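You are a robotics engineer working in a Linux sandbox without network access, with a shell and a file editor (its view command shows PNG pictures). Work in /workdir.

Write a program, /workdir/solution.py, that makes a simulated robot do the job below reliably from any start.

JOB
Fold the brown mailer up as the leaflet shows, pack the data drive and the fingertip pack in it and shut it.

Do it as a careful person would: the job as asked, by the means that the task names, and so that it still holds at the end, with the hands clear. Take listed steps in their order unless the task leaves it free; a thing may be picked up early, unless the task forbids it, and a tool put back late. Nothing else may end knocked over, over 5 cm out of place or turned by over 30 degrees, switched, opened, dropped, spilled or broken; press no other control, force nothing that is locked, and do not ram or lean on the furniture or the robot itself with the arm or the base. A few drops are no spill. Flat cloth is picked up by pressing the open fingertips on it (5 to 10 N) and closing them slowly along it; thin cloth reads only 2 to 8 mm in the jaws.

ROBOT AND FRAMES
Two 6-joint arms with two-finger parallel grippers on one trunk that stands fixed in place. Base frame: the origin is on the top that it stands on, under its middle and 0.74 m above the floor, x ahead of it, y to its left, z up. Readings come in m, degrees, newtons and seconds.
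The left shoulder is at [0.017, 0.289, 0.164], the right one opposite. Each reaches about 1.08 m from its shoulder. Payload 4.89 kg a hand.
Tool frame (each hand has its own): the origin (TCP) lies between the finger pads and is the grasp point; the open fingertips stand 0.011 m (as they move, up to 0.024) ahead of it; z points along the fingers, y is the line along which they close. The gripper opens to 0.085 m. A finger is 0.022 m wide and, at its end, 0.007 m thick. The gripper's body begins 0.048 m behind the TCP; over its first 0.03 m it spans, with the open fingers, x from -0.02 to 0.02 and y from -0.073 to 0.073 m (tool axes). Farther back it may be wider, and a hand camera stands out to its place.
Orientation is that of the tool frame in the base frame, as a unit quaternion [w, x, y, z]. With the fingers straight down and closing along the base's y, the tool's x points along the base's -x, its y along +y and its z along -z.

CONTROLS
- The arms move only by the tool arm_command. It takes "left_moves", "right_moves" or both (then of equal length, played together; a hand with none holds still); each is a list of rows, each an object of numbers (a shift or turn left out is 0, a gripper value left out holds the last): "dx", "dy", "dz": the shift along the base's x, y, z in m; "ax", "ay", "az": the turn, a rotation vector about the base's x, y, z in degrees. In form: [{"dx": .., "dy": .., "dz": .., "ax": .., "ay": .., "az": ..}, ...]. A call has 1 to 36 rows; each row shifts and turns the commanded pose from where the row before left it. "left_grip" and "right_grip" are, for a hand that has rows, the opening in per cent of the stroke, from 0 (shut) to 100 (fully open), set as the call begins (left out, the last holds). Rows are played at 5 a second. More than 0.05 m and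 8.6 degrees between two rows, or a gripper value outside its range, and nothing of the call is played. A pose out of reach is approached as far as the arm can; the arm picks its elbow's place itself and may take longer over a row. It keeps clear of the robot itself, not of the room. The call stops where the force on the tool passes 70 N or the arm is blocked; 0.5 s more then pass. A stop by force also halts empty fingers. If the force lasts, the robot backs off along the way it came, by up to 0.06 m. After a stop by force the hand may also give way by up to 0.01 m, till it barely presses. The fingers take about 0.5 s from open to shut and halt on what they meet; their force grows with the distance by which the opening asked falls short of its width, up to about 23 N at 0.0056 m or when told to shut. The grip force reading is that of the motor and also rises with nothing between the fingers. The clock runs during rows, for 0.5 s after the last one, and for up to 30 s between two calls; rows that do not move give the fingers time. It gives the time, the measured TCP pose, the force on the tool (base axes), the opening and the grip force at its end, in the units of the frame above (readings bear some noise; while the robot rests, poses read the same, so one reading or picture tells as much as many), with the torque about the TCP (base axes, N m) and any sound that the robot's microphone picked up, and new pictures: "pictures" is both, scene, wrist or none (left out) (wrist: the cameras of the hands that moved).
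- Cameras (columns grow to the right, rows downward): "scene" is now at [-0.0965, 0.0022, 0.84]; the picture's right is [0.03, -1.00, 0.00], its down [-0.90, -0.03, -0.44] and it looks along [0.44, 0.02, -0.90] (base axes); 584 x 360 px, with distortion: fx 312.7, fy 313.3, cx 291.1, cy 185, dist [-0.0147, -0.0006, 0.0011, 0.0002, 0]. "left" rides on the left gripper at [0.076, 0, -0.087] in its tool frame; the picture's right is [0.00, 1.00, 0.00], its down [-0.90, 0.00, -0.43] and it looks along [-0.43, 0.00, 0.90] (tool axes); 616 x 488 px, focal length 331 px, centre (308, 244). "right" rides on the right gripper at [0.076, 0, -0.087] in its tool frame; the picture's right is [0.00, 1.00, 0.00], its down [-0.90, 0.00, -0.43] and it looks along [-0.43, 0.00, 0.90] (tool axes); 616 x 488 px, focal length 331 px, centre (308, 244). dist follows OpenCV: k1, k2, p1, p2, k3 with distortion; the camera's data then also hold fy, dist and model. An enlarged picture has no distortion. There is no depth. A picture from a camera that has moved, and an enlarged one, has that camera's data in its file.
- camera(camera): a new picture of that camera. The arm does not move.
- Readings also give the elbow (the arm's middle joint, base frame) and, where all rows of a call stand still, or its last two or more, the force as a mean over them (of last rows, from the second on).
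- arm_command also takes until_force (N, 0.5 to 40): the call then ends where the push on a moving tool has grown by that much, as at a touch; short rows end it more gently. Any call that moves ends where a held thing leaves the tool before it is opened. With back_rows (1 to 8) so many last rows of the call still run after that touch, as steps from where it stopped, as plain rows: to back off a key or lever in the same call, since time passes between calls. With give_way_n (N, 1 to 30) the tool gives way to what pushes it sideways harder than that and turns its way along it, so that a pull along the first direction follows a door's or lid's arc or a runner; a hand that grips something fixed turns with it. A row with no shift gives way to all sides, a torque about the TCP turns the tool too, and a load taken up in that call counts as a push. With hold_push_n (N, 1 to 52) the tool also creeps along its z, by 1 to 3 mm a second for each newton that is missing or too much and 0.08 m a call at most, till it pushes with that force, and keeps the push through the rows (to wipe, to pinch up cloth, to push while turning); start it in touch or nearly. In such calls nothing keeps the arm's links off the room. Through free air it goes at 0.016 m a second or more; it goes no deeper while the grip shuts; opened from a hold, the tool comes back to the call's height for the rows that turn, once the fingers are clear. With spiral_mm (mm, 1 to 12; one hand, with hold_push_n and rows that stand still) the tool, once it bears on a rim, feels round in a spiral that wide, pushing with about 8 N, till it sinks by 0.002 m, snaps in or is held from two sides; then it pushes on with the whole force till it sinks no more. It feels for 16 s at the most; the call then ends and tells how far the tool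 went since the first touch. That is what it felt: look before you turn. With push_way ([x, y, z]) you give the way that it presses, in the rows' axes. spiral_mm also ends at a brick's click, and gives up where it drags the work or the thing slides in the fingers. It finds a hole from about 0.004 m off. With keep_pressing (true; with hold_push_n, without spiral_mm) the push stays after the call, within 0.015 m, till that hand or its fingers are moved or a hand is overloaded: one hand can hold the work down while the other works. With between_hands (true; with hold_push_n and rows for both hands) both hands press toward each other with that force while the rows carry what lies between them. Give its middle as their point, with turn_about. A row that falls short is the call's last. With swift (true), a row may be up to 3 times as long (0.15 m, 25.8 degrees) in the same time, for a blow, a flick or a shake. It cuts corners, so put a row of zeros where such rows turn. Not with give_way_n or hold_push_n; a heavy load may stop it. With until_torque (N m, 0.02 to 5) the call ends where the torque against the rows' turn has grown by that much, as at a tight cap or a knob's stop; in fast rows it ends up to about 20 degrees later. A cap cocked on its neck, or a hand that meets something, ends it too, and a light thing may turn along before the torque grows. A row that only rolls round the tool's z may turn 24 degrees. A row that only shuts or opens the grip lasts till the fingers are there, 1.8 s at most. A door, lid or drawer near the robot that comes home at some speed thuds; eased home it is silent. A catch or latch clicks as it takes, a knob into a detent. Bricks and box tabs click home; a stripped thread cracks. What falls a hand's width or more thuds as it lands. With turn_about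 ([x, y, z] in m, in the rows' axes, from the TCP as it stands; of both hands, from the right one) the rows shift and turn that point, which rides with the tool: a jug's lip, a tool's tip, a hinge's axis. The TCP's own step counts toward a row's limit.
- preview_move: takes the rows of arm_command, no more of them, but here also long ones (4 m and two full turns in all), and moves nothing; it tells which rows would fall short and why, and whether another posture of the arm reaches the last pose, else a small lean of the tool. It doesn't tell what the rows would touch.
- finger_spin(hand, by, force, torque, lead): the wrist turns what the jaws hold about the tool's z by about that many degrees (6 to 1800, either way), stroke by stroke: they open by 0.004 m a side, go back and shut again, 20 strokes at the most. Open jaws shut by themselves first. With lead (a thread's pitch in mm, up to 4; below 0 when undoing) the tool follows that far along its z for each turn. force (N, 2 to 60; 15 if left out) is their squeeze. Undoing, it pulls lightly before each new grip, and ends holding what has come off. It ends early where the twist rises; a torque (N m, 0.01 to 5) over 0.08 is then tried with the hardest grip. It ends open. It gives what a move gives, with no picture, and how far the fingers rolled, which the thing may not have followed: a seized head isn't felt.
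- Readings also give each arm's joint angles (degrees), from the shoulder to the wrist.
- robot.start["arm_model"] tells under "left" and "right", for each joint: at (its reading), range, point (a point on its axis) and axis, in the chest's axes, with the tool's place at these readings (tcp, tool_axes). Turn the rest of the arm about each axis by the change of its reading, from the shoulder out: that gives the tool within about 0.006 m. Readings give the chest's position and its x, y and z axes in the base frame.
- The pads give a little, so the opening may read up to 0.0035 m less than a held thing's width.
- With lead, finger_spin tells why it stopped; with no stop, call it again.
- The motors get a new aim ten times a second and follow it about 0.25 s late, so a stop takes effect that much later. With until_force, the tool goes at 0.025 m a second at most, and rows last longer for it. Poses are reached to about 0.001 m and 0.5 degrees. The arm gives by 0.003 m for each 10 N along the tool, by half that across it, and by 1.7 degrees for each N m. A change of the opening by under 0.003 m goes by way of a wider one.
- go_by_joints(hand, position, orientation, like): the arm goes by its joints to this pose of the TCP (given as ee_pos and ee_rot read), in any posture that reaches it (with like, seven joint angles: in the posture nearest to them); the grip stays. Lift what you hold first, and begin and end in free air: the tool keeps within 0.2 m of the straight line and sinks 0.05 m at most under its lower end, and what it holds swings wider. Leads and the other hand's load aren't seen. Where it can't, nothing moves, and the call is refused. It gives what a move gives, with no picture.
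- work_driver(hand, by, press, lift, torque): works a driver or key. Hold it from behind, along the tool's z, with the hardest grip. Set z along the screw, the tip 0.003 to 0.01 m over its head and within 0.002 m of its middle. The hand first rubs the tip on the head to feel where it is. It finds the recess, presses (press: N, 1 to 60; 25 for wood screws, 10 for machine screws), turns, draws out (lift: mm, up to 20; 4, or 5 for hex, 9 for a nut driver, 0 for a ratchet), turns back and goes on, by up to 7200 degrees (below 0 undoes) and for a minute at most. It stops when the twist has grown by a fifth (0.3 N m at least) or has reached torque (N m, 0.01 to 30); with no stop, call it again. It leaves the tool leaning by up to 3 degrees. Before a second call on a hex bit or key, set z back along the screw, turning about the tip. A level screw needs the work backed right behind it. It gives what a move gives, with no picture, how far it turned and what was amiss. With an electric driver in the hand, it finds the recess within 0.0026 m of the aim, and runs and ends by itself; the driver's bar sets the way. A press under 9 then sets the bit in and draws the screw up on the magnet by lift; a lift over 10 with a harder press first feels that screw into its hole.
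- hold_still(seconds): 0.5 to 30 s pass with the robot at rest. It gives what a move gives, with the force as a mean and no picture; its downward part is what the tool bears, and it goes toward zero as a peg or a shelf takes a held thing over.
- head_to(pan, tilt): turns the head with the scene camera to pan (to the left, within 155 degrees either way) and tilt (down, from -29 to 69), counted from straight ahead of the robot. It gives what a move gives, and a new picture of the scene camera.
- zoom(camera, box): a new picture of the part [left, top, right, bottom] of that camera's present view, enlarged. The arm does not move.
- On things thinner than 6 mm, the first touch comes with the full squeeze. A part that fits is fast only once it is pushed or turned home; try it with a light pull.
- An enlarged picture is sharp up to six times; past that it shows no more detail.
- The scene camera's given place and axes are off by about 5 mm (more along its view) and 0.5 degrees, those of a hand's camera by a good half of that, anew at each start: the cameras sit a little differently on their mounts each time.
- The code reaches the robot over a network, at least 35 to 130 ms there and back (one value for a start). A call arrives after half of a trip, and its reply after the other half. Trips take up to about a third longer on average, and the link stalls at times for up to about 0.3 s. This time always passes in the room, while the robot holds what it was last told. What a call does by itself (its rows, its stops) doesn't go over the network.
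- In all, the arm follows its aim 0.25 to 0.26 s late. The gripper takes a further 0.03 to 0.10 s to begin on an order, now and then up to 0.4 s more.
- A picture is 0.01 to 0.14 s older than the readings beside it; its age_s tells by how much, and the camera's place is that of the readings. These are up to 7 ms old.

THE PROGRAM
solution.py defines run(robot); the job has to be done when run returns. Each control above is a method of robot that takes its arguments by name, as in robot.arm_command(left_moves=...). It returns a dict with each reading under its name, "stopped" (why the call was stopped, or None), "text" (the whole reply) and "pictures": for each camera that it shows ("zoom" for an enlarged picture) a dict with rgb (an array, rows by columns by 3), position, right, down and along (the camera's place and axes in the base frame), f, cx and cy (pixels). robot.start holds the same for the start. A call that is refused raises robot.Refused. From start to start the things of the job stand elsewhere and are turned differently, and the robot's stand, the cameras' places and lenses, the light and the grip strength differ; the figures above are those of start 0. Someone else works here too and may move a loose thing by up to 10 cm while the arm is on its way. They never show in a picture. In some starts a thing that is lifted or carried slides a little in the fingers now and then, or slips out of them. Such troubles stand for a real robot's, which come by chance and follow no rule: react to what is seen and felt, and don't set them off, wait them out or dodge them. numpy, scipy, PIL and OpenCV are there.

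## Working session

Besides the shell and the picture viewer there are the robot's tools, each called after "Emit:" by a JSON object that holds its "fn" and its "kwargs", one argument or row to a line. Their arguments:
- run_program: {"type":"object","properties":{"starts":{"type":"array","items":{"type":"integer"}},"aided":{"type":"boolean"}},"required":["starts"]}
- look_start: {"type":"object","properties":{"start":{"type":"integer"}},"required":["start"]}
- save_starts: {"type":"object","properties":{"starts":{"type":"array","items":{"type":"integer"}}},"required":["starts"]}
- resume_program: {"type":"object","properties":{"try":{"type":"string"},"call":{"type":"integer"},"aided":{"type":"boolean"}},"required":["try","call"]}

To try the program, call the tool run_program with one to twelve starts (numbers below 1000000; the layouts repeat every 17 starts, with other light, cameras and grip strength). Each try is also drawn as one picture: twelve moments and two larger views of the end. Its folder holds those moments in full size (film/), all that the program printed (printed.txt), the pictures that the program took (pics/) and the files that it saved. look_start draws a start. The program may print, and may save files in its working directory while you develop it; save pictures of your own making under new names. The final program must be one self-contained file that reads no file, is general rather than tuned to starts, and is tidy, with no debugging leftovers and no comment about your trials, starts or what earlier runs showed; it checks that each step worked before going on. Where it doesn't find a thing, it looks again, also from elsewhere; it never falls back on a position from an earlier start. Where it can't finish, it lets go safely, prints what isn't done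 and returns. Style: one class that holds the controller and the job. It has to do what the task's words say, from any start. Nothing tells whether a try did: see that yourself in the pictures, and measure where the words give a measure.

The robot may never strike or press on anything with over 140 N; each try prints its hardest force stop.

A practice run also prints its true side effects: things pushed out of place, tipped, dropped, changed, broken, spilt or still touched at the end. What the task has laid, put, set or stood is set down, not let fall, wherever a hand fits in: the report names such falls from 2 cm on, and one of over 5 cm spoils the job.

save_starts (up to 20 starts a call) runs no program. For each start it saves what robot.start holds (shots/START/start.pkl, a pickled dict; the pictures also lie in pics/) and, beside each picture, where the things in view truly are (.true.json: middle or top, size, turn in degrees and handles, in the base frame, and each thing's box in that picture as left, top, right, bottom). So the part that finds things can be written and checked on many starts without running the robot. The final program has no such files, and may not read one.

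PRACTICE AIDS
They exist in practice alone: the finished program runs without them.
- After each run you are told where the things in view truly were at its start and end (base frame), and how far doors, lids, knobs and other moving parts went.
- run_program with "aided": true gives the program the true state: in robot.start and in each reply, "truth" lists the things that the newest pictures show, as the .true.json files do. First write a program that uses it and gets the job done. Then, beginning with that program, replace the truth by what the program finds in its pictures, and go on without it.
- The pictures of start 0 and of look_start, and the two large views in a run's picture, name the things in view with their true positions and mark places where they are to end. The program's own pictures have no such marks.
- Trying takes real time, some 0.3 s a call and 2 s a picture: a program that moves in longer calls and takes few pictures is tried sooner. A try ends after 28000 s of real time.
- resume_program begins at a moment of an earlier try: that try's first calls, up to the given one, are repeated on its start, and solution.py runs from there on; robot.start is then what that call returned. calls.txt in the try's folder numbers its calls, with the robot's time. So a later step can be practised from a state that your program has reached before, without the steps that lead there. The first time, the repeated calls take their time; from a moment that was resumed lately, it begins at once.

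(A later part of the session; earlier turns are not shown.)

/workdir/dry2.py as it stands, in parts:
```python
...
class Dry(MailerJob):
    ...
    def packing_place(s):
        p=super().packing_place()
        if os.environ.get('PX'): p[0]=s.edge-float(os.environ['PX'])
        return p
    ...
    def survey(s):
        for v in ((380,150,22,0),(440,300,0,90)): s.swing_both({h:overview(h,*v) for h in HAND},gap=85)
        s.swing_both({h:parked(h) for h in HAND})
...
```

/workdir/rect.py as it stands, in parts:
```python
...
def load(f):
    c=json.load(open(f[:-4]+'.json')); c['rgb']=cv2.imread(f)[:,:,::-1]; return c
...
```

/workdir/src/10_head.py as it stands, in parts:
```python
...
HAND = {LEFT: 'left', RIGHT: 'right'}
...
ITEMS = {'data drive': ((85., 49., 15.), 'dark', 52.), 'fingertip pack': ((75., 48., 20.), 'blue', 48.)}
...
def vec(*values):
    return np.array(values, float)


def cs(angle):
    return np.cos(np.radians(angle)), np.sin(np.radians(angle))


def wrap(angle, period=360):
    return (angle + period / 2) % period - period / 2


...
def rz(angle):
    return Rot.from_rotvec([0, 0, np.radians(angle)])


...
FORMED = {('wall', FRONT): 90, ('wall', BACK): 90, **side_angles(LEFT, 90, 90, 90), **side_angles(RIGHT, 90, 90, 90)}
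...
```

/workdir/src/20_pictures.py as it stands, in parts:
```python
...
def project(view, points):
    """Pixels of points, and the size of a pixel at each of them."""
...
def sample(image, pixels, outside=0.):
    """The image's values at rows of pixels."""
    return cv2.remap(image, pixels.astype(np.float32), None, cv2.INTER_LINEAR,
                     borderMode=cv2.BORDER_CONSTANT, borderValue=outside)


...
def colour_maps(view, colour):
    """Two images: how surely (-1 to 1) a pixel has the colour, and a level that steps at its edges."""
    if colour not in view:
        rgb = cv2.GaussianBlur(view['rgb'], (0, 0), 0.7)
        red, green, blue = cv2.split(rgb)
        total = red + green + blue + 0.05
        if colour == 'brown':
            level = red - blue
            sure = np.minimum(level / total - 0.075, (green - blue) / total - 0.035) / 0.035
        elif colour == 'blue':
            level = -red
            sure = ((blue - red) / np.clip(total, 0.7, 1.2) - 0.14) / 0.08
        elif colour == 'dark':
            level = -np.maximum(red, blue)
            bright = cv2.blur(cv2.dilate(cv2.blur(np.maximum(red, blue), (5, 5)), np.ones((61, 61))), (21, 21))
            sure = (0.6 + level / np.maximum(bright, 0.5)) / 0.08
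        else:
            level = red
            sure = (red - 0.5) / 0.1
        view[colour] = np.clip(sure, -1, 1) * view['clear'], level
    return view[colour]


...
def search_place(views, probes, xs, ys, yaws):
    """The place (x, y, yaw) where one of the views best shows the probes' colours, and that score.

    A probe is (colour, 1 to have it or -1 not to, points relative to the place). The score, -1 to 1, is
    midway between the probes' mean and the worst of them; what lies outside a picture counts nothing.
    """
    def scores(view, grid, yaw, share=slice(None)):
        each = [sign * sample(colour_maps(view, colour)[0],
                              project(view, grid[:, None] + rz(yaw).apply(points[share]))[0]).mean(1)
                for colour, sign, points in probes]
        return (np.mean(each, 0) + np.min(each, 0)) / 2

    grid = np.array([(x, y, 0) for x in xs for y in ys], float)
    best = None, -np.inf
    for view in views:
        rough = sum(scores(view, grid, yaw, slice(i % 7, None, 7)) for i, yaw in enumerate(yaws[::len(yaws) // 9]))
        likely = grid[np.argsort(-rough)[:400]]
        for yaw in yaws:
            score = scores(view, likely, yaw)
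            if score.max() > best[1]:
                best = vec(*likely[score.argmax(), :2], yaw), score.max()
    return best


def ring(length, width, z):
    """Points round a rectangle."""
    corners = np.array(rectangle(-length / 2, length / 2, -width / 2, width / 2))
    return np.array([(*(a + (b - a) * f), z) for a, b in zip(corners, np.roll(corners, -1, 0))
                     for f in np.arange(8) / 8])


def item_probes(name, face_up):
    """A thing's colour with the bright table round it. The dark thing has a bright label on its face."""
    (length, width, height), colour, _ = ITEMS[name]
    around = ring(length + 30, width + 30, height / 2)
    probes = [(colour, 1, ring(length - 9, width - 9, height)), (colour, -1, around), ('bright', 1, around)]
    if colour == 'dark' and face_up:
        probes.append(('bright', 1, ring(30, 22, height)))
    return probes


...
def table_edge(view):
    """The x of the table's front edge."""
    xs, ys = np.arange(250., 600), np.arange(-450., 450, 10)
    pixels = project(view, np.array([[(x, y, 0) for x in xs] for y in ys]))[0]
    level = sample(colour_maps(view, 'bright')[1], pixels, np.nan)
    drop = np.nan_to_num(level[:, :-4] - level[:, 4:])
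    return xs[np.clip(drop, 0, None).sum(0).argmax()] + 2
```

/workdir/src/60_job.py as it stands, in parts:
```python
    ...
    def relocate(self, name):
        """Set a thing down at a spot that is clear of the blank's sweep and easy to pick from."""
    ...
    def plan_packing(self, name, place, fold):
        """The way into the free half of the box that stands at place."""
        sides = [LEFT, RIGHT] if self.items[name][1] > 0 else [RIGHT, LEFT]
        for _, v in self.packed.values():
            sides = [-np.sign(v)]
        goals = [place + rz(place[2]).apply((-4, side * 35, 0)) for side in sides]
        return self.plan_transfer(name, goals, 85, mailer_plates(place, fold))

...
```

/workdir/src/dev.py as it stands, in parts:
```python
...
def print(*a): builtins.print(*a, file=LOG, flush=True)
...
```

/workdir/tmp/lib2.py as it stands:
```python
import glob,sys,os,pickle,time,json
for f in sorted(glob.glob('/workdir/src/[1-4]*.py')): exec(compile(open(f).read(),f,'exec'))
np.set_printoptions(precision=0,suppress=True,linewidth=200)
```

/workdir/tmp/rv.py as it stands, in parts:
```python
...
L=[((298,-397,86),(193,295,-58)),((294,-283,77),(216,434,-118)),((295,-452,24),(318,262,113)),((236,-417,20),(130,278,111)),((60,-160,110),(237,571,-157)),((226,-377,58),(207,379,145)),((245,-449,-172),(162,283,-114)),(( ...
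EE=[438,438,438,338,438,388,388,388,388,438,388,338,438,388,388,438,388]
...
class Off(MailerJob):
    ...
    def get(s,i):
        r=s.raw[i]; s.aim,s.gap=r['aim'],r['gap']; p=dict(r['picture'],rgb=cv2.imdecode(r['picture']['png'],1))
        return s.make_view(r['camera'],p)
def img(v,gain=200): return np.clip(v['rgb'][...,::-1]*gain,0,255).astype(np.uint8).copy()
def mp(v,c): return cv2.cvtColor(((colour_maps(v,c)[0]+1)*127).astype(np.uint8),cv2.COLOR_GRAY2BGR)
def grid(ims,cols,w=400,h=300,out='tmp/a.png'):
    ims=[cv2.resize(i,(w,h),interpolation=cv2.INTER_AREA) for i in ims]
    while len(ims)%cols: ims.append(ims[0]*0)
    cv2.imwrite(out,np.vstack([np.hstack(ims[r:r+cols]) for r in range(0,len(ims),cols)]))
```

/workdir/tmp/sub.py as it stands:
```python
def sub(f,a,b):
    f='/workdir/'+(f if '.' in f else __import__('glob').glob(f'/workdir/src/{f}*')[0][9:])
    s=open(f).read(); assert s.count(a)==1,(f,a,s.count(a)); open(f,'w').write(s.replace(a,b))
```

View /workdir/tmp/a.png

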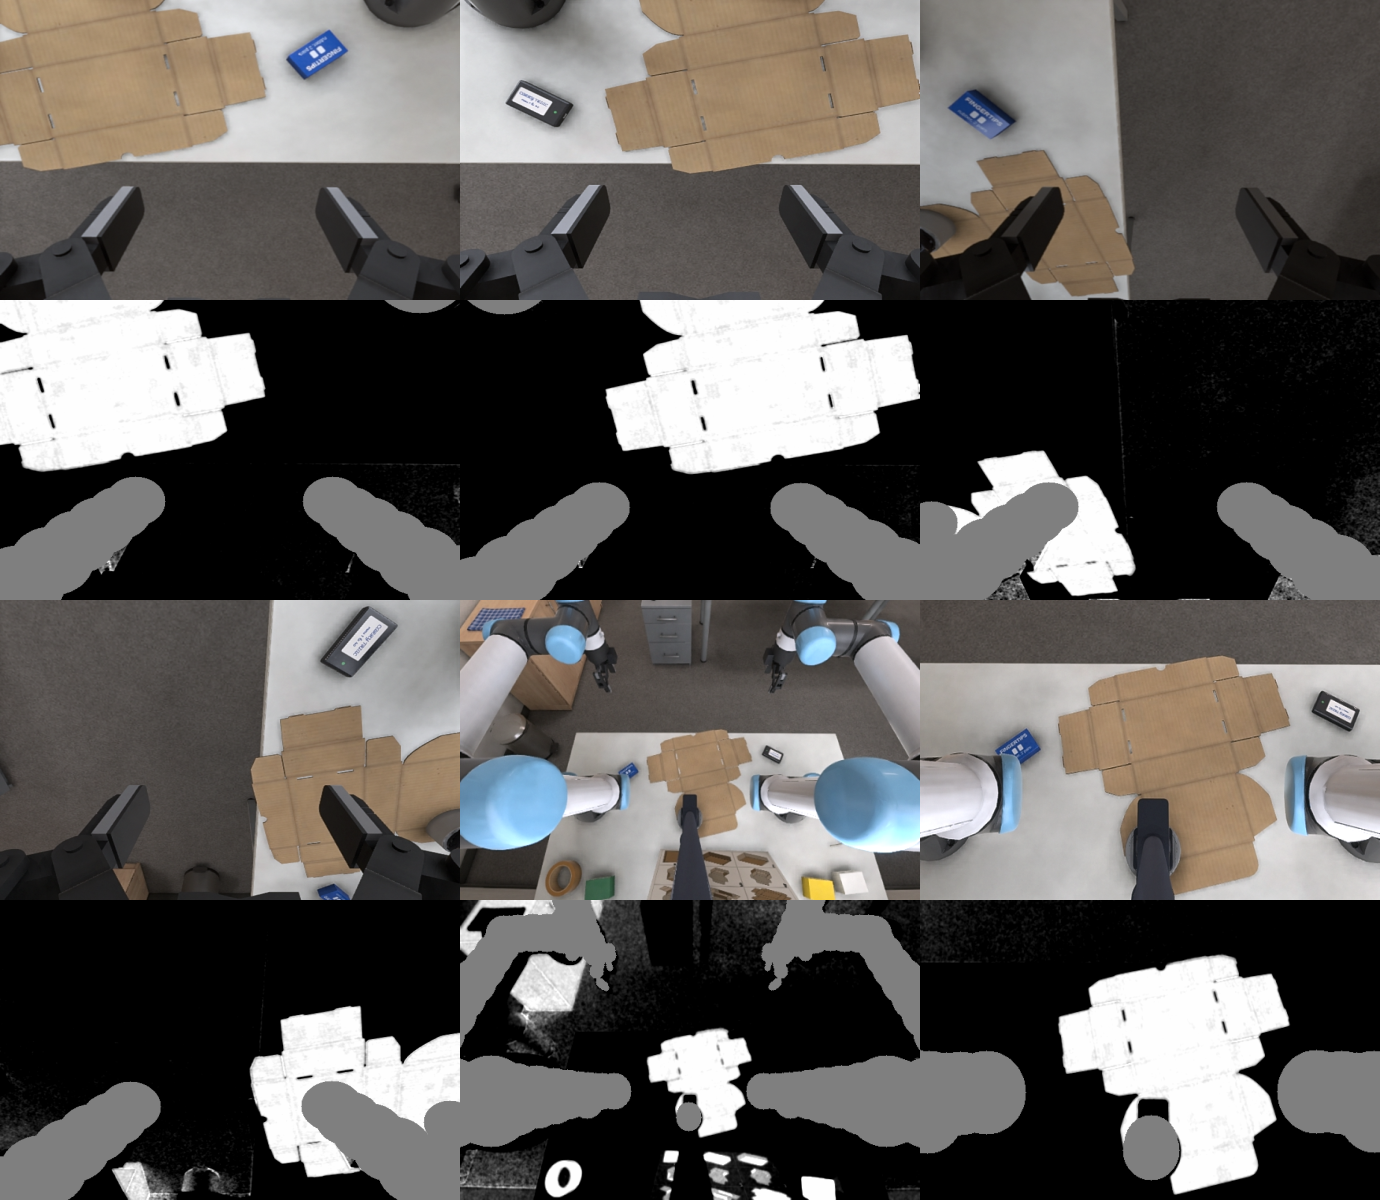

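```bash
cd /workdir; cat > tmp/u2.py <<'EOF'
exec(open('tmp/rv.py').read())
j=Off(1021); V=[j.get(i) for i in range(len(j.raw))]; print(j.white)
name='fingertip pack'; tp=vec(*L[1021%17][1])
for i,v in enumerate(V):
    e=[sign*sample(colour_maps(v,c)[0],project(v,(vec(*tp[:2],0)+rz(tp[2]).apply(p))[None])[0]).mean() for c,sign,p in item_probes(name,True)]
    print(i,j.raw[i]['tag'],v['camera'],np.array(e),round((np.mean(e)+min(e))/2,2))
I=[0,2,6,8,10,14,9,11]
grid([img(V[i]) for i in I[:4]]+[mp(V[i],'blue') for i in I[:4]]+[mp(V[i],'bright') for i in I[:4]]+[img(V[i]) for i in I[4:]]+[mp(V[i],'blue') for i in I[4:]]+[mp(V[i],'bright') for i in I[4:]],4,340,240)
EOF
python tmp/u2.py
```

```text
{'left': array([229., 215., 197.], dtype=float32), 'right': array([168., 157., 142.], dtype=float32), 'scene': array([167., 165., 155.], dtype=float32)}
0 survey left [0.96 1.   0.56] 0.7
1 survey right [ 0. -0.  0.] 0.0
2 survey left [ 0.59  0.56 -0.17] 0.08
3 survey right [ 0. -0.  0.] 0.0
4 survey scene [0.43 0.78 0.46] 0.5
5 survey scene [0.72 0.55 0.24] 0.37
6 (1, (400, 200, 22, 0)) left [ 0.95  1.   -0.42] 0.05
7 (1, (400, 200, 22, 0)) scene [0.69 0.68 0.36] 0.47
8 (1, (440, 520, 20, 0)) left [ 0.63  0.88 -0.33] 0.03
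9 (1, (440, 520, 20, 0)) scene [ 0. -0.  0.] 0.0
10 (1, (420, 400, 20, 110)) left [ 0.59  1.   -0.58] -0.12
11 (1, (420, 400, 20, 110)) scene [0.   0.01 0.01] 0.0
12 (1, (440, 60, 5, 0)) left [ 0. -0.  0.] 0.0
13 (1, (440, 60, 5, 0)) scene [0.73 1.   0.53] 0.64
14 (1, (360, 330, 35, 0)) left [ 0.71  1.   -0.65] -0.15
15 (1, (360, 330, 35, 0)) scene [0.05 0.37 0.25] 0.13
16 (-1, (400, 200, 22, 0)) right [ 0. -0.  0.] 0.0
17 (-1, (400, 200, 22, 0)) scene [ 0. -0.  0.] 0.0
18 (-1, (440, 520, 20, 0)) right [ 0. -0.  0.] 0.0
19 (-1, (440, 520, 20, 0)) scene [ 0. -0.  0.] 0.0
20 (-1, (420, 400, 20, 110)) right [ 0. -0.  0.] 0.0
21 (-1, (420, 400, 20, 110)) scene [ 0. -0.  0.] 0.0
22 (-1, (440, 60, 5, 0)) right [ 0. -0.  0.] 0.0
23 (-1, (440, 60, 5, 0)) scene [ 0. -0.  0.] 0.0
24 (-1, (360, 330, 35, 0)) right [ 0. -0.  0.] 0.0
25 (-1, (360, 330, 35, 0)) scene [ 0. -0.  0.] 0.0
```

View /workdir/tmp/a.png

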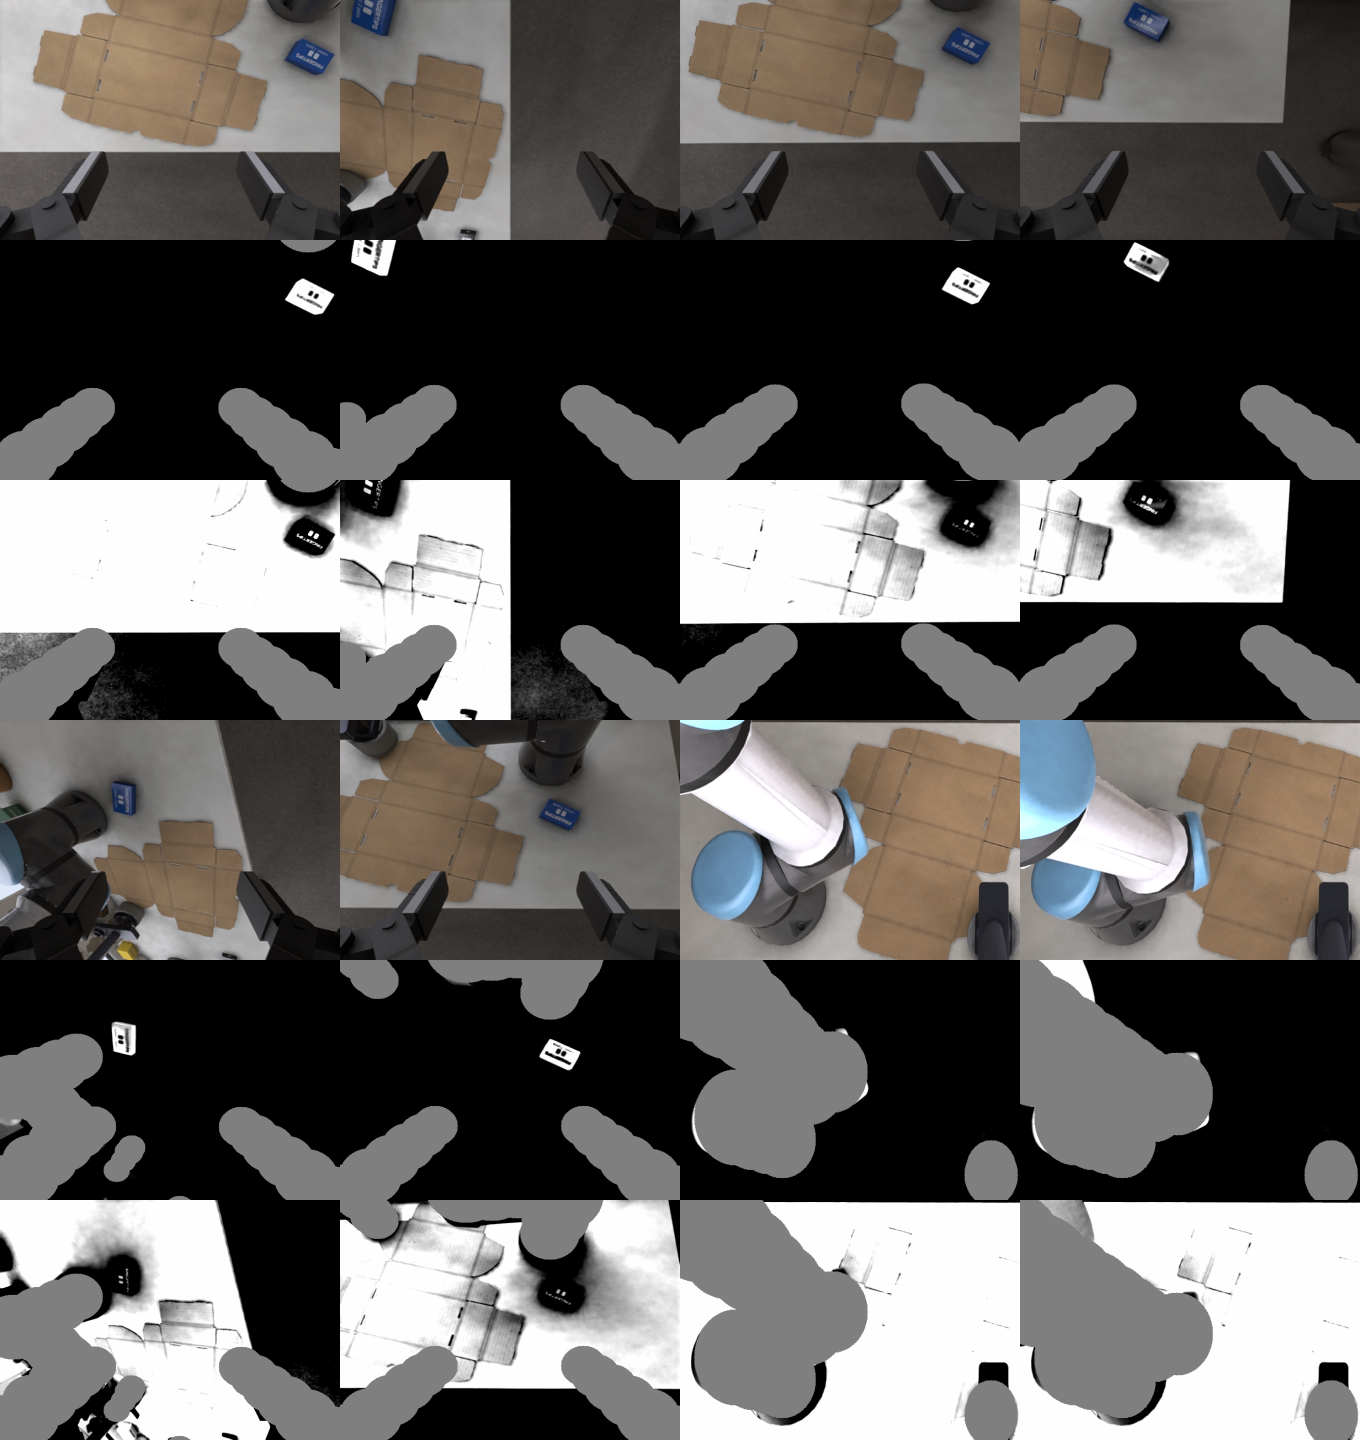

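```bash
cd /workdir; cat > tmp/gmap.py <<'EOF'
import sys
args=sys.argv[1:]; sys.argv=['x']
import os; os.environ['FAST']='1'
exec(open('dry2.py').read().split("if __name__")[0])
def test(i,q,name='data drive'):
    j=Dry(i); j.survey(); j.place=j.packing_place(); j.fold=dict(FORMED); j.items[name]=vec(*q); t=time.time()
    p=j.plan_packing(name,j.place,j.fold)
    if p: return f"P{HAND[p['hand']][0]}{p['grasp']}",time.time()-t
    try: j.relocate(name); return 'R'+j.notes[-1],time.time()-t
    except RuntimeError as e: return '-- '+str(e)[:20],time.time()-t
print(test(15,(163,-374,49)),flush=True)
rng=np.random.default_rng(int(args[0]))
for k in range(int(args[1])):
    while True:
        i=int(rng.integers(17)); n=int(rng.integers(2)); q=vec(*L[i][n]); a,r=rng.uniform(0,360),rng.uniform(30,100); q+=vec(*(r*np.array(cs(a))),rng.uniform(-15,15))
        name=list(ITEMS)[n]; sg=np.sign(q[1]); rim=rz(q[2]).apply(ring(*ITEMS[name][0][:2],2))+vec(*q[:2],0)
        dr=np.hypot(rim[:,0]-60,rim[:,1]-420*sg).min(); d=np.hypot(q[0]-60,q[1]-420*sg)
        if dr>76 and (d<138 or dr<100): break
    rad=np.degrees(np.arctan2(q[1]-420*sg,q[0]-60))
    print(i,name[:4],q,round(d),round(dr),'bearing',round(-sg*rad),'yaw-rel',round(wrap(q[2]-rad,180)),*test(i,q,name),flush=True)
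EOF
nohup python tmp/gmap.py 0 40 > tmp/gmap.txt 2>&1 &
sleep 45; cat tmp/gmap.txt; grep -n -E "^ *2[23][0-9]" runs/055_start1018/calls.txt | head -30; cat tmp/it.py | head -40
```

```text
('Rd:R(55, 0, 0, 0)t0->[ 300. -405.    0.]', 1.096778154373169)
7 data [ 155. -330.  -88.] 131 86 bearing 43 yaw-rel 48 Rd:R(35, 180, 18, 0)t180->[ 300. -405.    0.] 1.2908062934875488
220:220 514.6 s arm_command
221:221 514.7 s camera
222:222 514.9 s zoom
223:223 521.1 s arm_command
224:224 524.9 s arm_command
225:225 525.0 s camera
226:226 525.1 s zoom
227:227 531.5 s arm_command
228:228 533.4 s arm_command
229:229 533.5 s camera
230:230 533.7 s zoom
231:231 539.0 s arm_command
232:232 540.8 s arm_command
233:233 541.0 s camera
234:234 541.1 s zoom
235:235 545.1 s arm_command
236:236 550.5 s arm_command
237:237 550.6 s camera
238:238 550.8 s zoom
239:239 558.5 s arm_command
exec(open('tmp/lk.py').read().split("if __name__")[0])
for run in ['041_start4','041_start9','041_start11','041_start12']:
  for e in logs(run):
    if e['kind']=='item' and e['name']=='fingertip pack':
        t=e['all']['fingertip pack']; p=vec(t['centre'][0]*1000,t['centre'][1]*1000,t['yaw']); o=[]
        for v in views(e):
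            pl,sc=search_place([v],item_probes(e['name']),np.arange(-50,438,6),np.arange(-660,661,6),np.arange(-90,90,10))
            o.append(f"{v['camera'][0]} {sc:.2f} {np.linalg.norm(pl[:2]-p[:2]):.0f}")
        print(run[4:],e['call'],o)
    if e['kind']=='inside': print(run[4:],e['call'],'inside',[inside_box(views(e)[-1],e['place'],n) for n in ITEMS])
```

```bash
cd /workdir; cat tmp/lk.py | head -20; cat tmp/gmap.txt; cat > tmp/mkset.py <<'EOF'
import glob,pickle,numpy as np
S=[]
for f in sorted(glob.glob('runs/*/looks.pkl')):
    T={}
    for e in pickle.load(open(f,'rb')):
        T.update(e['truth'])
        if e['kind']=='item' and e['name'] in T:
            t=T[e['name']]
            for v in e['views']: S.append(dict(run=f.split('/')[1],call=e['call'],name=e['name'],true=np.array([t['centre'][0]*1000,t['centre'][1]*1000,t['yaw']]),tilt=t.get('tilt'),view=v,where=e.get('where'),near=e['near']))
pickle.dump(S,open('tmp/itemset.pkl','wb')); print(len(S))
EOF
python tmp/mkset.py; ls -la tmp/itemset.pkl
```

```text
exec(open('/workdir/tmp/lib2.py').read())
SHORT = {'front wall': ('wall', 1), 'back wall': ('wall', -1), 'lid': 'lid', 'tuck flap': 'tuck'}
for _n, _s in (('right', 1), ('left', -1)):
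    SHORT.update({_n + ' front ear': ('ear', 1, _s), _n + ' back ear': ('ear', -1, _s), _n + ' outer wall': ('outer', _s),
                  _n + ' wall top': ('top', _s), _n + ' inner wall': ('inner', _s), _n + ' lid wing': ('wing', _s)})
_C={}
def logs(run):
    if run not in _C:
        L=pickle.load(open(f'/workdir/runs/{run}/looks.pkl','rb')); T={}
        for e in L: T.update(e['truth']); e['all']=dict(T)
        _C[run]=L
    return _C[run]
def get(run,call): return [e for e in logs(run) if e['call']==call][-1]
def dec(x,d): return x if x.ndim==d and x.shape[-1]>1 else cv2.imdecode(x,-1)
def views(e): return [dict(v,rgb=dec(v['rgb'],3).astype(np.float32)/180,clear=dec(v['clear'],2).astype(np.float32)) for v in e['views']]
def truth(e):
    t=e['all']['mailer']; return vec(t['centre'][0]*1000,t['centre'][1]*1000,t['yaw']-90),{SHORT[n]:t['now'] for n,t in e['all'].items() if n in SHORT}
def draw(v,sets,scale=1):
    im=np.clip(v['rgb']*200*(0.75+0.25*v['clear'][...,None]),0,255).astype(np.uint8); im=cv2.resize(im,None,fx=scale,fy=scale)
    for plates,col in sets:
('Rd:R(55, 0, 0, 0)t0->[ 300. -405.    0.]', 1.096778154373169)
7 data [ 155. -330.  -88.] 131 86 bearing 43 yaw-rel 48 Rd:R(35, 180, 18, 0)t180->[ 300. -405.    0.] 1.2908062934875488
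1050
-rw-r--r-- 1 agent agent 69182998 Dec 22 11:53 tmp/itemset.pkl
```

```bash
cd /workdir; python - <<'EOF'
exec(open('tmp/sub.py').read())
sub('20','''        elif colour == 'dark':
            level''','''        else:
            level''')
sub('20','''        else:
            level = red
            sure = (red - 0.5) / 0.1
''','')
sub('20','''    def scores(view, grid, yaw, share=slice(None)):
        each = [sign * sample(colour_maps(view, colour)[0],
                              project(view, grid[:, None] + rz(yaw).apply(points[share]))[0]).mean(1)''','''    def scores(view, grid, yaw, stride):
        each = [sign * sample(colour_maps(view, colour)[0],
                              project(view, grid[:, None] + rz(yaw).apply(points[::stride]))[0]).mean(1)''')
sub('20','''    for view in views:
        rough = sum(scores(view, grid, yaw, slice(i % 7, None, 7)) for i, yaw in enumerate(yaws[::len(yaws) // 9]))
        likely = grid[np.argsort(-rough)[:400]]
        for yaw in yaws:
            score = scores(view, likely, yaw)
            if score.max() > best[1]:
                best = vec(*likely[score.argmax(), :2], yaw), score.max()
''','''    for view, yaw in itertools.product(views, yaws):
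        likely = grid[np.argsort(-scores(view, grid, yaw, 6))[:200]]
        score = scores(view, likely, yaw, 1)
        if score.max() > best[1]:
            best = vec(*likely[score.argmax(), :2], yaw), score.max()
''')
sub('20','''    """A thing's colour with the bright table round it. The dark thing has a bright label on its face."""
    (length, width, height), colour, _ = ITEMS[name]
    around = ring(length + 30, width + 30, height / 2)
    probes = [(colour, 1, ring(length - 9, width - 9, height)), (colour, -1, around), ('bright', 1, around)]
    if colour == 'dark' and face_up:
        probes.append(('bright', 1, ring(30, 22, height)))
''','''    """A thing's colour along its rim, and none of it round about. The dark thing has a bright label on its face."""
    (length, width, height), colour, _ = ITEMS[name]
    probes = [(colour, 1, ring(length - 9, width - 9, height)), (colour, -1, ring(length + 30, width + 30, height / 2))]
    if colour == 'dark' and face_up:
        probes.append((colour, -1, ring(30, 22, height)))
''')
sub('20',"""level = sample(colour_maps(view, 'bright')[1], pixels, np.nan)""","""level = -sample(colour_maps(view, 'dark')[1], pixels, np.nan)""")
EOF
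cat > tmp/u3.py <<'EOF'
exec(open('tmp/rv.py').read())
S=pickle.load(open('tmp/itemset.pkl','rb'))
def dec(x,d): return x if x.ndim==d and x.shape[-1]>1 else cv2.imdecode(x,-1)
def vw(e): v=e['view']; return dict(v,rgb=dec(v['rgb'],3).astype(np.float32)/180,clear=dec(v['clear'],2).astype(np.float32))
def vis(v,name,tp):
    (l,w,h),_,_=ITEMS[name]; return sample(v['clear'],project(v,(vec(*tp[:2],0)+rz(tp[2]).apply(ring(l,w,h)))[None])[0]).mean()
if __name__=='__main__':
  out=[]; t=time.time()
  for k,e in list(enumerate(S))[::int(sys.argv[1])]:
    v=vw(e); E=EE[int(e['run'].split('start')[1])%17]; r=[]
    for up in ((True,False) if e['name'][0]=='d' else (True,)):
        p,s=search_place([v],item_probes(e['name'],up),np.arange(-50,E,6),np.arange(-660,661,6),np.arange(-90,90,10)); r.append((s,np.linalg.norm(p[:2]-e['true'][:2]),p))
    out.append((k,vis(v,e['name'],e['true']),r))
  pickle.dump(out,open('tmp/u3.pkl','wb')); print(time.time()-t,len(out))
EOF
cat tmp/gmap.txt; timeout 300 python tmp/u3.py 100
```

```text
('Rd:R(55, 0, 0, 0)t0->[ 300. -405.    0.]', 1.096778154373169)
7 data [ 155. -330.  -88.] 131 86 bearing 43 yaw-rel 48 Rd:R(35, 180, 18, 0)t180->[ 300. -405.    0.] 1.2908062934875488
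12.800285339355469 11
```

```bash
cd /workdir; timeout 560 python tmp/u3.py 3; cat > tmp/u4.py <<'EOF'
exec(open('tmp/u3.py').read().split("if __name__")[0])
O=pickle.load(open('tmp/u3.pkl','rb'))
for nm,j in (('data',0),('data',1),('fing',0)):
    good=[(r[j][0],k) for k,vi,r in O if S[k]['name'][:4]==nm and r[j][1]<10 and vi>.97]
    false=sorted([(round(float(r[j][0]),2),k,round(float(vi),1),round(r[j][1]),r[j][2]) for k,vi,r in O if S[k]['name'][:4]==nm and r[j][1]>=10],key=lambda x:-x[0])
    print(nm,j,len(good),np.percentile([g for g,_ in good],[0,2,5,20,50]),[k for _,k in sorted(good)[:5]]); print('  false',false[:8])
EOF
python tmp/u4.py; cat tmp/gmap.txt
```

```text
395.9135191440582 350
data 0 70 [0.49 0.55 0.69 0.87 0.94] [213, 657, 756, 480, 51]
  false [(0.51, 954, 0.0, 654, array([280., 354., -80.])), (0.47, 531, 0.4, 654, array([280., 354., -80.])), (0.46, 195, 0.4, 698, array([316., 246., -60.])), (0.46, 240, 0.0, 654, array([280., 354., -80.])), (0.44, 717, 0.0, 704, array([196., 300., -60.])), (0.44, 858, 0.8, 11, array([ 220., -360.,   40.])), (0.42, 546, 0.0, 373, array([382., -48.,  10.])), (0.41, 258, 0.5, 16, array([ 310., -414.,   80.]))]
data 1 69 [0.53 0.58 0.77 0.86 0.94] [657, 756, 480, 51, 873]
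  false [(0.67, 510, 0.5, 16, array([  76., -162.,  -70.])), (0.64, 879, 0.6, 14, array([ 286., -390.,   80.])), (0.58, 345, 0.0, 125, array([ 310., -270.,    0.])), (0.58, 966, 0.0, 470, array([ 376., -636.,   10.])), (0.55, 195, 0.4, 710, array([316., 258., -60.])), (0.55, 252, 0.0, 470, array([ 376., -636.,   10.])), (0.54, 45, 0.5, 34, array([ 166., -276.,  -10.])), (0.53, 954, 0.0, 654, array([280., 354., -70.]))]
fing 0 71 [0.75 0.76 0.81 0.95 0.99] [654, 57, 477, 768, 231]
  false [(0.76, 285, 0.6, 17, array([208., 258.,   0.])), (0.74, 561, 0.6, 14, array([172., 276.,   0.])), (0.74, 681, 0.6, 14, array([172., 276.,   0.])), (0.73, 726, 0.6, 11, array([184., 288., -60.])), (0.71, 579, 0.8, 12, array([118., 240.,   0.])), (0.71, 1017, 0.7, 11, array([184., 288., -60.])), (0.66, 372, 0.6, 11, array([184., 288., -60.])), (0.65, 462, 0.4, 22, array([196., 276.,  10.]))]
('Rd:R(55, 0, 0, 0)t0->[ 300. -405.    0.]', 1.096778154373169)
7 data [ 155. -330.  -88.] 131 86 bearing 43 yaw-rel 48 Rd:R(35, 180, 18, 0)t180->[ 300. -405.    0.] 1.2908062934875488
11 fing [  9. 309. 104.] 122 78 bearing 115 yaw-rel 39 -- no hand can take the 276.54641485214233
8 data [ 145. -339.  -65.] 118 87 bearing 44 yaw-rel 72 Rd:R(48, 180, 18, -32)t180->[ 300. -405.    0.] 3.0909626483917236
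11 fing [ 22. 291. 120.] 135 92 bearing 106 yaw-rel 46 Rf:L(35, 180, 0, -24)t180->[276. 405.   0.] 44.279279470443726
16 fing [ 98. 293. -44.] 132 88 bearing 74 yaw-rel 29 Rf:L(48, 0, 18, 24)t0->[300. 405.   0.] 2.5710179805755615
8 fing [141. 323. 145.] 127 85 bearing 50 yaw-rel 15 Rf:L(45, 180, 0, 0)t180->[300. 405.   0.] 3.373274803161621
12 fing [121. 323.  18.] 115 87 bearing 58 yaw-rel 76 Rf:R(35, 180, 18, -24)t0aside[600. 200. 400.]->[300. 405. -25.] 4.545478343963623
5 fing [199. 422. 156.] 139 95 bearing -1 yaw-rel -25 Pl(35, 180, -8, 0) 0.2999269962310791
3 fing [110. 315. 116.] 116 79 bearing 64 yaw-rel 1 Rf:L(35, 180, 18, 12)t180->[276. 405.   0.] 2.0049917697906494
1 fing [ 184.  461. -107.] 131 91 bearing -18 yaw-rel 55 Rf:L(48, 0, 18, -12)t180->[300. 405.   0.] 1.1966397762298584
1 fing [ 182.  407. -129.] 123 84 bearing 6 yaw-rel 57 Rf:L(48, 0, 18, -24)t180->[300. 405.   0.] 1.6313719749450684
12 fing [146. 326.  22.] 128 96 bearing 47 yaw-rel 70 Rf:R(48, 0, 18, -12)t0aside[600. 200. 400.]->[300. 405. -25.] 2.722113609313965
5 fing [162. 350. 139.] 124 86 bearing 35 yaw-rel -6 Rf:L(45, 180, 0, 0)t180->[300. 405.   0.] 3.6496448516845703
15 data [ 191. -369.   38.] 141 94 bearing 21 yaw-rel 17 Pr(30, 180, 0, 0) 0.447160005569458
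0 fing [167. 355. -55.] 125 81 bearing 31 yaw-rel -24 Rf:L(35, 180, 18, 0)t0->[300. 405.   0.] 2.9216268062591553
5 fing [197. 455. 147.] 142 99 bearing -15 yaw-rel -47 Pr(40, 180, -16, 0) 2.3121464252471924
3 fing [ 86. 288. 119.] 134 92 bearing 79 yaw-rel 18 Rf:L(35, 180, 0, -24)t180->[276. 405.   0.] 4.269002437591553
8 data [ 165. -324.  -87.] 143 98 bearing 42 yaw-rel 51 Rd:R(45, 180, 0, 0)t180->[ 300. -405.    0.] 3.100935935974121
6 fing [ 125.  305. -106.] 132 89 bearing 61 yaw-rel -45 Rf:L(45, 180, 0, 0)t0->[300. 405.   0.] 2.146761417388916
6 fing [ 160.  330. -106.] 134 99 bearing 42 yaw-rel -64 Rf:L(48, 0, 18, 0)t0->[300. 405.   0.] 1.3074297904968262
3 data [ 168. -349.   16.] 129 82 bearing 33 yaw-rel -18 Pl(30, 180, 0, 0) 4.023480653762817
8 data [ 152. -333.  -64.] 126 96 bearing 43 yaw-rel 72 Rd:R(48, 0, 18, -24)t180->[ 300. -405.    0.] 1.6762170791625977
6 fing [ 120.  305. -104.] 130 86 bearing 63 yaw-rel -42 Rf:L(45, 180, 0, 0)t0->[300. 405.   0.] 1.7675864696502686
11 data [ 193. -363.  159.] 144 98 bearing 23 yaw-rel -44 Rd:R(45, 0, 0, 0)t180->[ 276. -405.    0.] 1.301435947418213
12 fing [170. 354.  31.] 128 92 bearing 31 yaw-rel 62 Rf:L(48, 0, 18, -24)t0->[300. 405.   0.] 2.322038412094116
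16 fing [119. 305. -67.] 129 92 bearing 63 yaw-rel -4 Rf:L(35, 180, 0, -12)t0->[300. 405.   0.] 3.7672228813171387
12 data [ 183. -364.  -18.] 135 88 bearing 24 yaw-rel -42 Pl(40, 180, -16, 0) 0.9578101634979248
8 fing [109. 288. 141.] 141 97 bearing 70 yaw-rel 30 Pl(30, 180, 0, 0) 1.1285579204559326
15 fing [ 150.  369. -106.] 104 77 bearing 30 yaw-rel -77 -- no hand can take the 2.8549251556396484
3 fing [158. 318. 115.] 141 99 bearing 46 yaw-rel -18 Pl(30, 0, 0, 0) 4.162302732467651
8 data [ 148. -310.  -84.] 141 94 bearing 51 yaw-rel 44 Rd:R(35, 180, 0, 0)t180->[ 300. -405.    0.] 3.721517324447632
16 fing [122. 312. -51.] 125 86 bearing 60 yaw-rel 9 Rf:L(45, 180, 0, 12)t0->[300. 405.   0.] 4.690026521682739
11 fing [  2. 325. 123.] 111 77 bearing 122 yaw-rel 65 -- no hand can take the 4.977483510971069
8 data [ 167. -426.  -85.] 107 81 bearing -3 yaw-rel -82 -- no hand can take the 2.8157095909118652
1 fing [ 171.  468. -118.] 121 77 bearing -23 yaw-rel 39 Rf:L(48, 0, 18, 0)t180->[300. 405.   0.] 1.265643835067749
8 fing [156. 346. 148.] 121 82 bearing 38 yaw-rel 6 Rf:L(45, 180, 0, 0)t180->[300. 405.   0.] 2.2561497688293457
5 fing [183. 426. 131.] 124 83 bearing -3 yaw-rel -52 Rf:L(48, 0, 18, 0)t180->[300. 405.   0.] 1.1591768264770508
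6 data [ 187. -469. -185.] 137 90 bearing -21 yaw-rel 16 Pr(35, 180, -8, 0) 0.43906307220458984
6 data [ 169. -487. -185.] 128 79 bearing -32 yaw-rel 27 Rd:R(45, 180, 0, 0)t180->[ 300. -405.    0.] 2.811566114425659
13 fing [203. 432. -29.] 143 99 bearing -5 yaw-rel -34 Pl(35, 180, -8, 0) 0.29767727851867676
```

```bash
cd /workdir; grep BAD tmp/stress.txt | sed -E 's/^([0-9]+ BAD [0-9]+).*(MOVED[^;]*in [a-z_]+).*cpu/\1 \2 cpu/' | cut -c1-420; cat > tmp/u5.py <<'EOF'
exec(open('tmp/u3.py').read().split("if __name__")[0])
A=[];B=[]
for k in map(int,sys.argv[1:]):
    e=S[k]; v=vw(e); tp=e['true']
    s=[sign*sample(colour_maps(v,c)[0],project(v,(vec(*tp[:2],0)+rz(tp[2]).apply(p))[None])[0]).mean() for c,sign,p in item_probes(e['name'],True)]
    print(k,e['run'],e['where'],v['camera'],tp,np.array(s)); A.append(img(v)); B.append(mp(v,ITEMS[e['name']][1]))
grid(A+B,len(A),280,210)
EOF
python tmp/u5.py 213 657 756 480 51
```

```text
1000 BAD 338 MOVED to [202. -79.  12.] in hold_tuck cpu 38 {'fold_end_walls:561/turn_blank:537': ['right mast knuck'], 'turn_blank:539/fingers_to:535': ['right mast knuck'], 'turn_blank:540/fingers_to:535': ['right mast knuck'], 'turn_blank:541/fingers_to:535': ['arms w1/w2', 'arms w1/w3', 'arms w2/w2', 'arms w2/w3', 'arms w3/w3', 'right mast knuck'], 'fold_end_walls:561/turn_blank:545': ['arms w1/w3', 'arms w2/w2', 
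1004 BAD 388 MOVED to [ 276. -129.  -93.] in fold_end_walls cpu 54 {'pack:471/transfer:409': ['arms box/up']} 
1007 BAD 338 MOVED to [ 230. -177.  -82.] in fold_end_walls cpu 38 While folding the front and back walls: the blank is not at the edge of the table  
1008 BAD 338 MOVED to [242. -47.   9.] in hold_front_wall cpu 29 {'fold_end_walls:561/turn_blank:537': ["left own ('sh', 'knuck')"], 'turn_blank:539/fingers_to:535': ["left own ('sh', 'cam')"], 'turn_blank:540/fingers_to:535': ['left elbow', "left own ('sh', 'cam')"], 'turn_blank:541/fingers_to:535': ["left own ('sh', 'cam')"], 'fold_end_walls:561/turn_blank:545': ["left own ('sh', 'cam')"]} 
1018 BAD 388 MOVED to [280.  80. -15.] in find_lid cpu 28 While shutting the lid: the left arm finds no free way  
1024 BAD 338 MOVED to [217.  96.  -1.] in hold_tuck cpu 29 {'turn_blank:539/fingers_to:535': ['left elbow'], 'turn_blank:540/fingers_to:535': ['left elbow'], 'turn_blank:541/fingers_to:535': ['left elbow'], 'fold_end_walls:561/turn_blank:545': ['left elbow']} 
1027 BAD 338 MOVED to [ 269. -176.  -81.] in fold_end_walls cpu 40 {'transfer:403/close_on:378': ['arms sh/box', 'arms up/box'], 'transfer:403/close_on:383': ['arms sh/box', 'arms up/box'], 'transfer:403/close_on:384': ['arms sh/box'], 'pack:471/transfer:409': ['arms sh/box', 'arms sh/fing', 'arms up/box']} 
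1046 BAD 338 MOVED to [ 229. -152.  -96.] in fold_end_walls cpu 50 {'fold_end_walls:561/turn_blank:537': ["right own ('sh', 'knuck')"], 'turn_blank:539/fingers_to:535': ["right own ('sh', 'knuck')"]} 
213 042_start37 transfer:1101 right [ 236. -417.   20.] [0.15 0.91 0.96]
657 045_start114 close_on:1137 right [ 301. -405.   24.] [0.13 1.   1.  ]
756 048_start124 close_on:1150 right [ 226. -377.   58.] [0.21 0.99 0.99]
480 044_start63 transfer:1116 right [ 300. -406.   25.] [0.36 1.   1.  ]
51 041_start12 find_item:1023 scene [ 301. -407.   25.] [1.   0.71 0.99]
```

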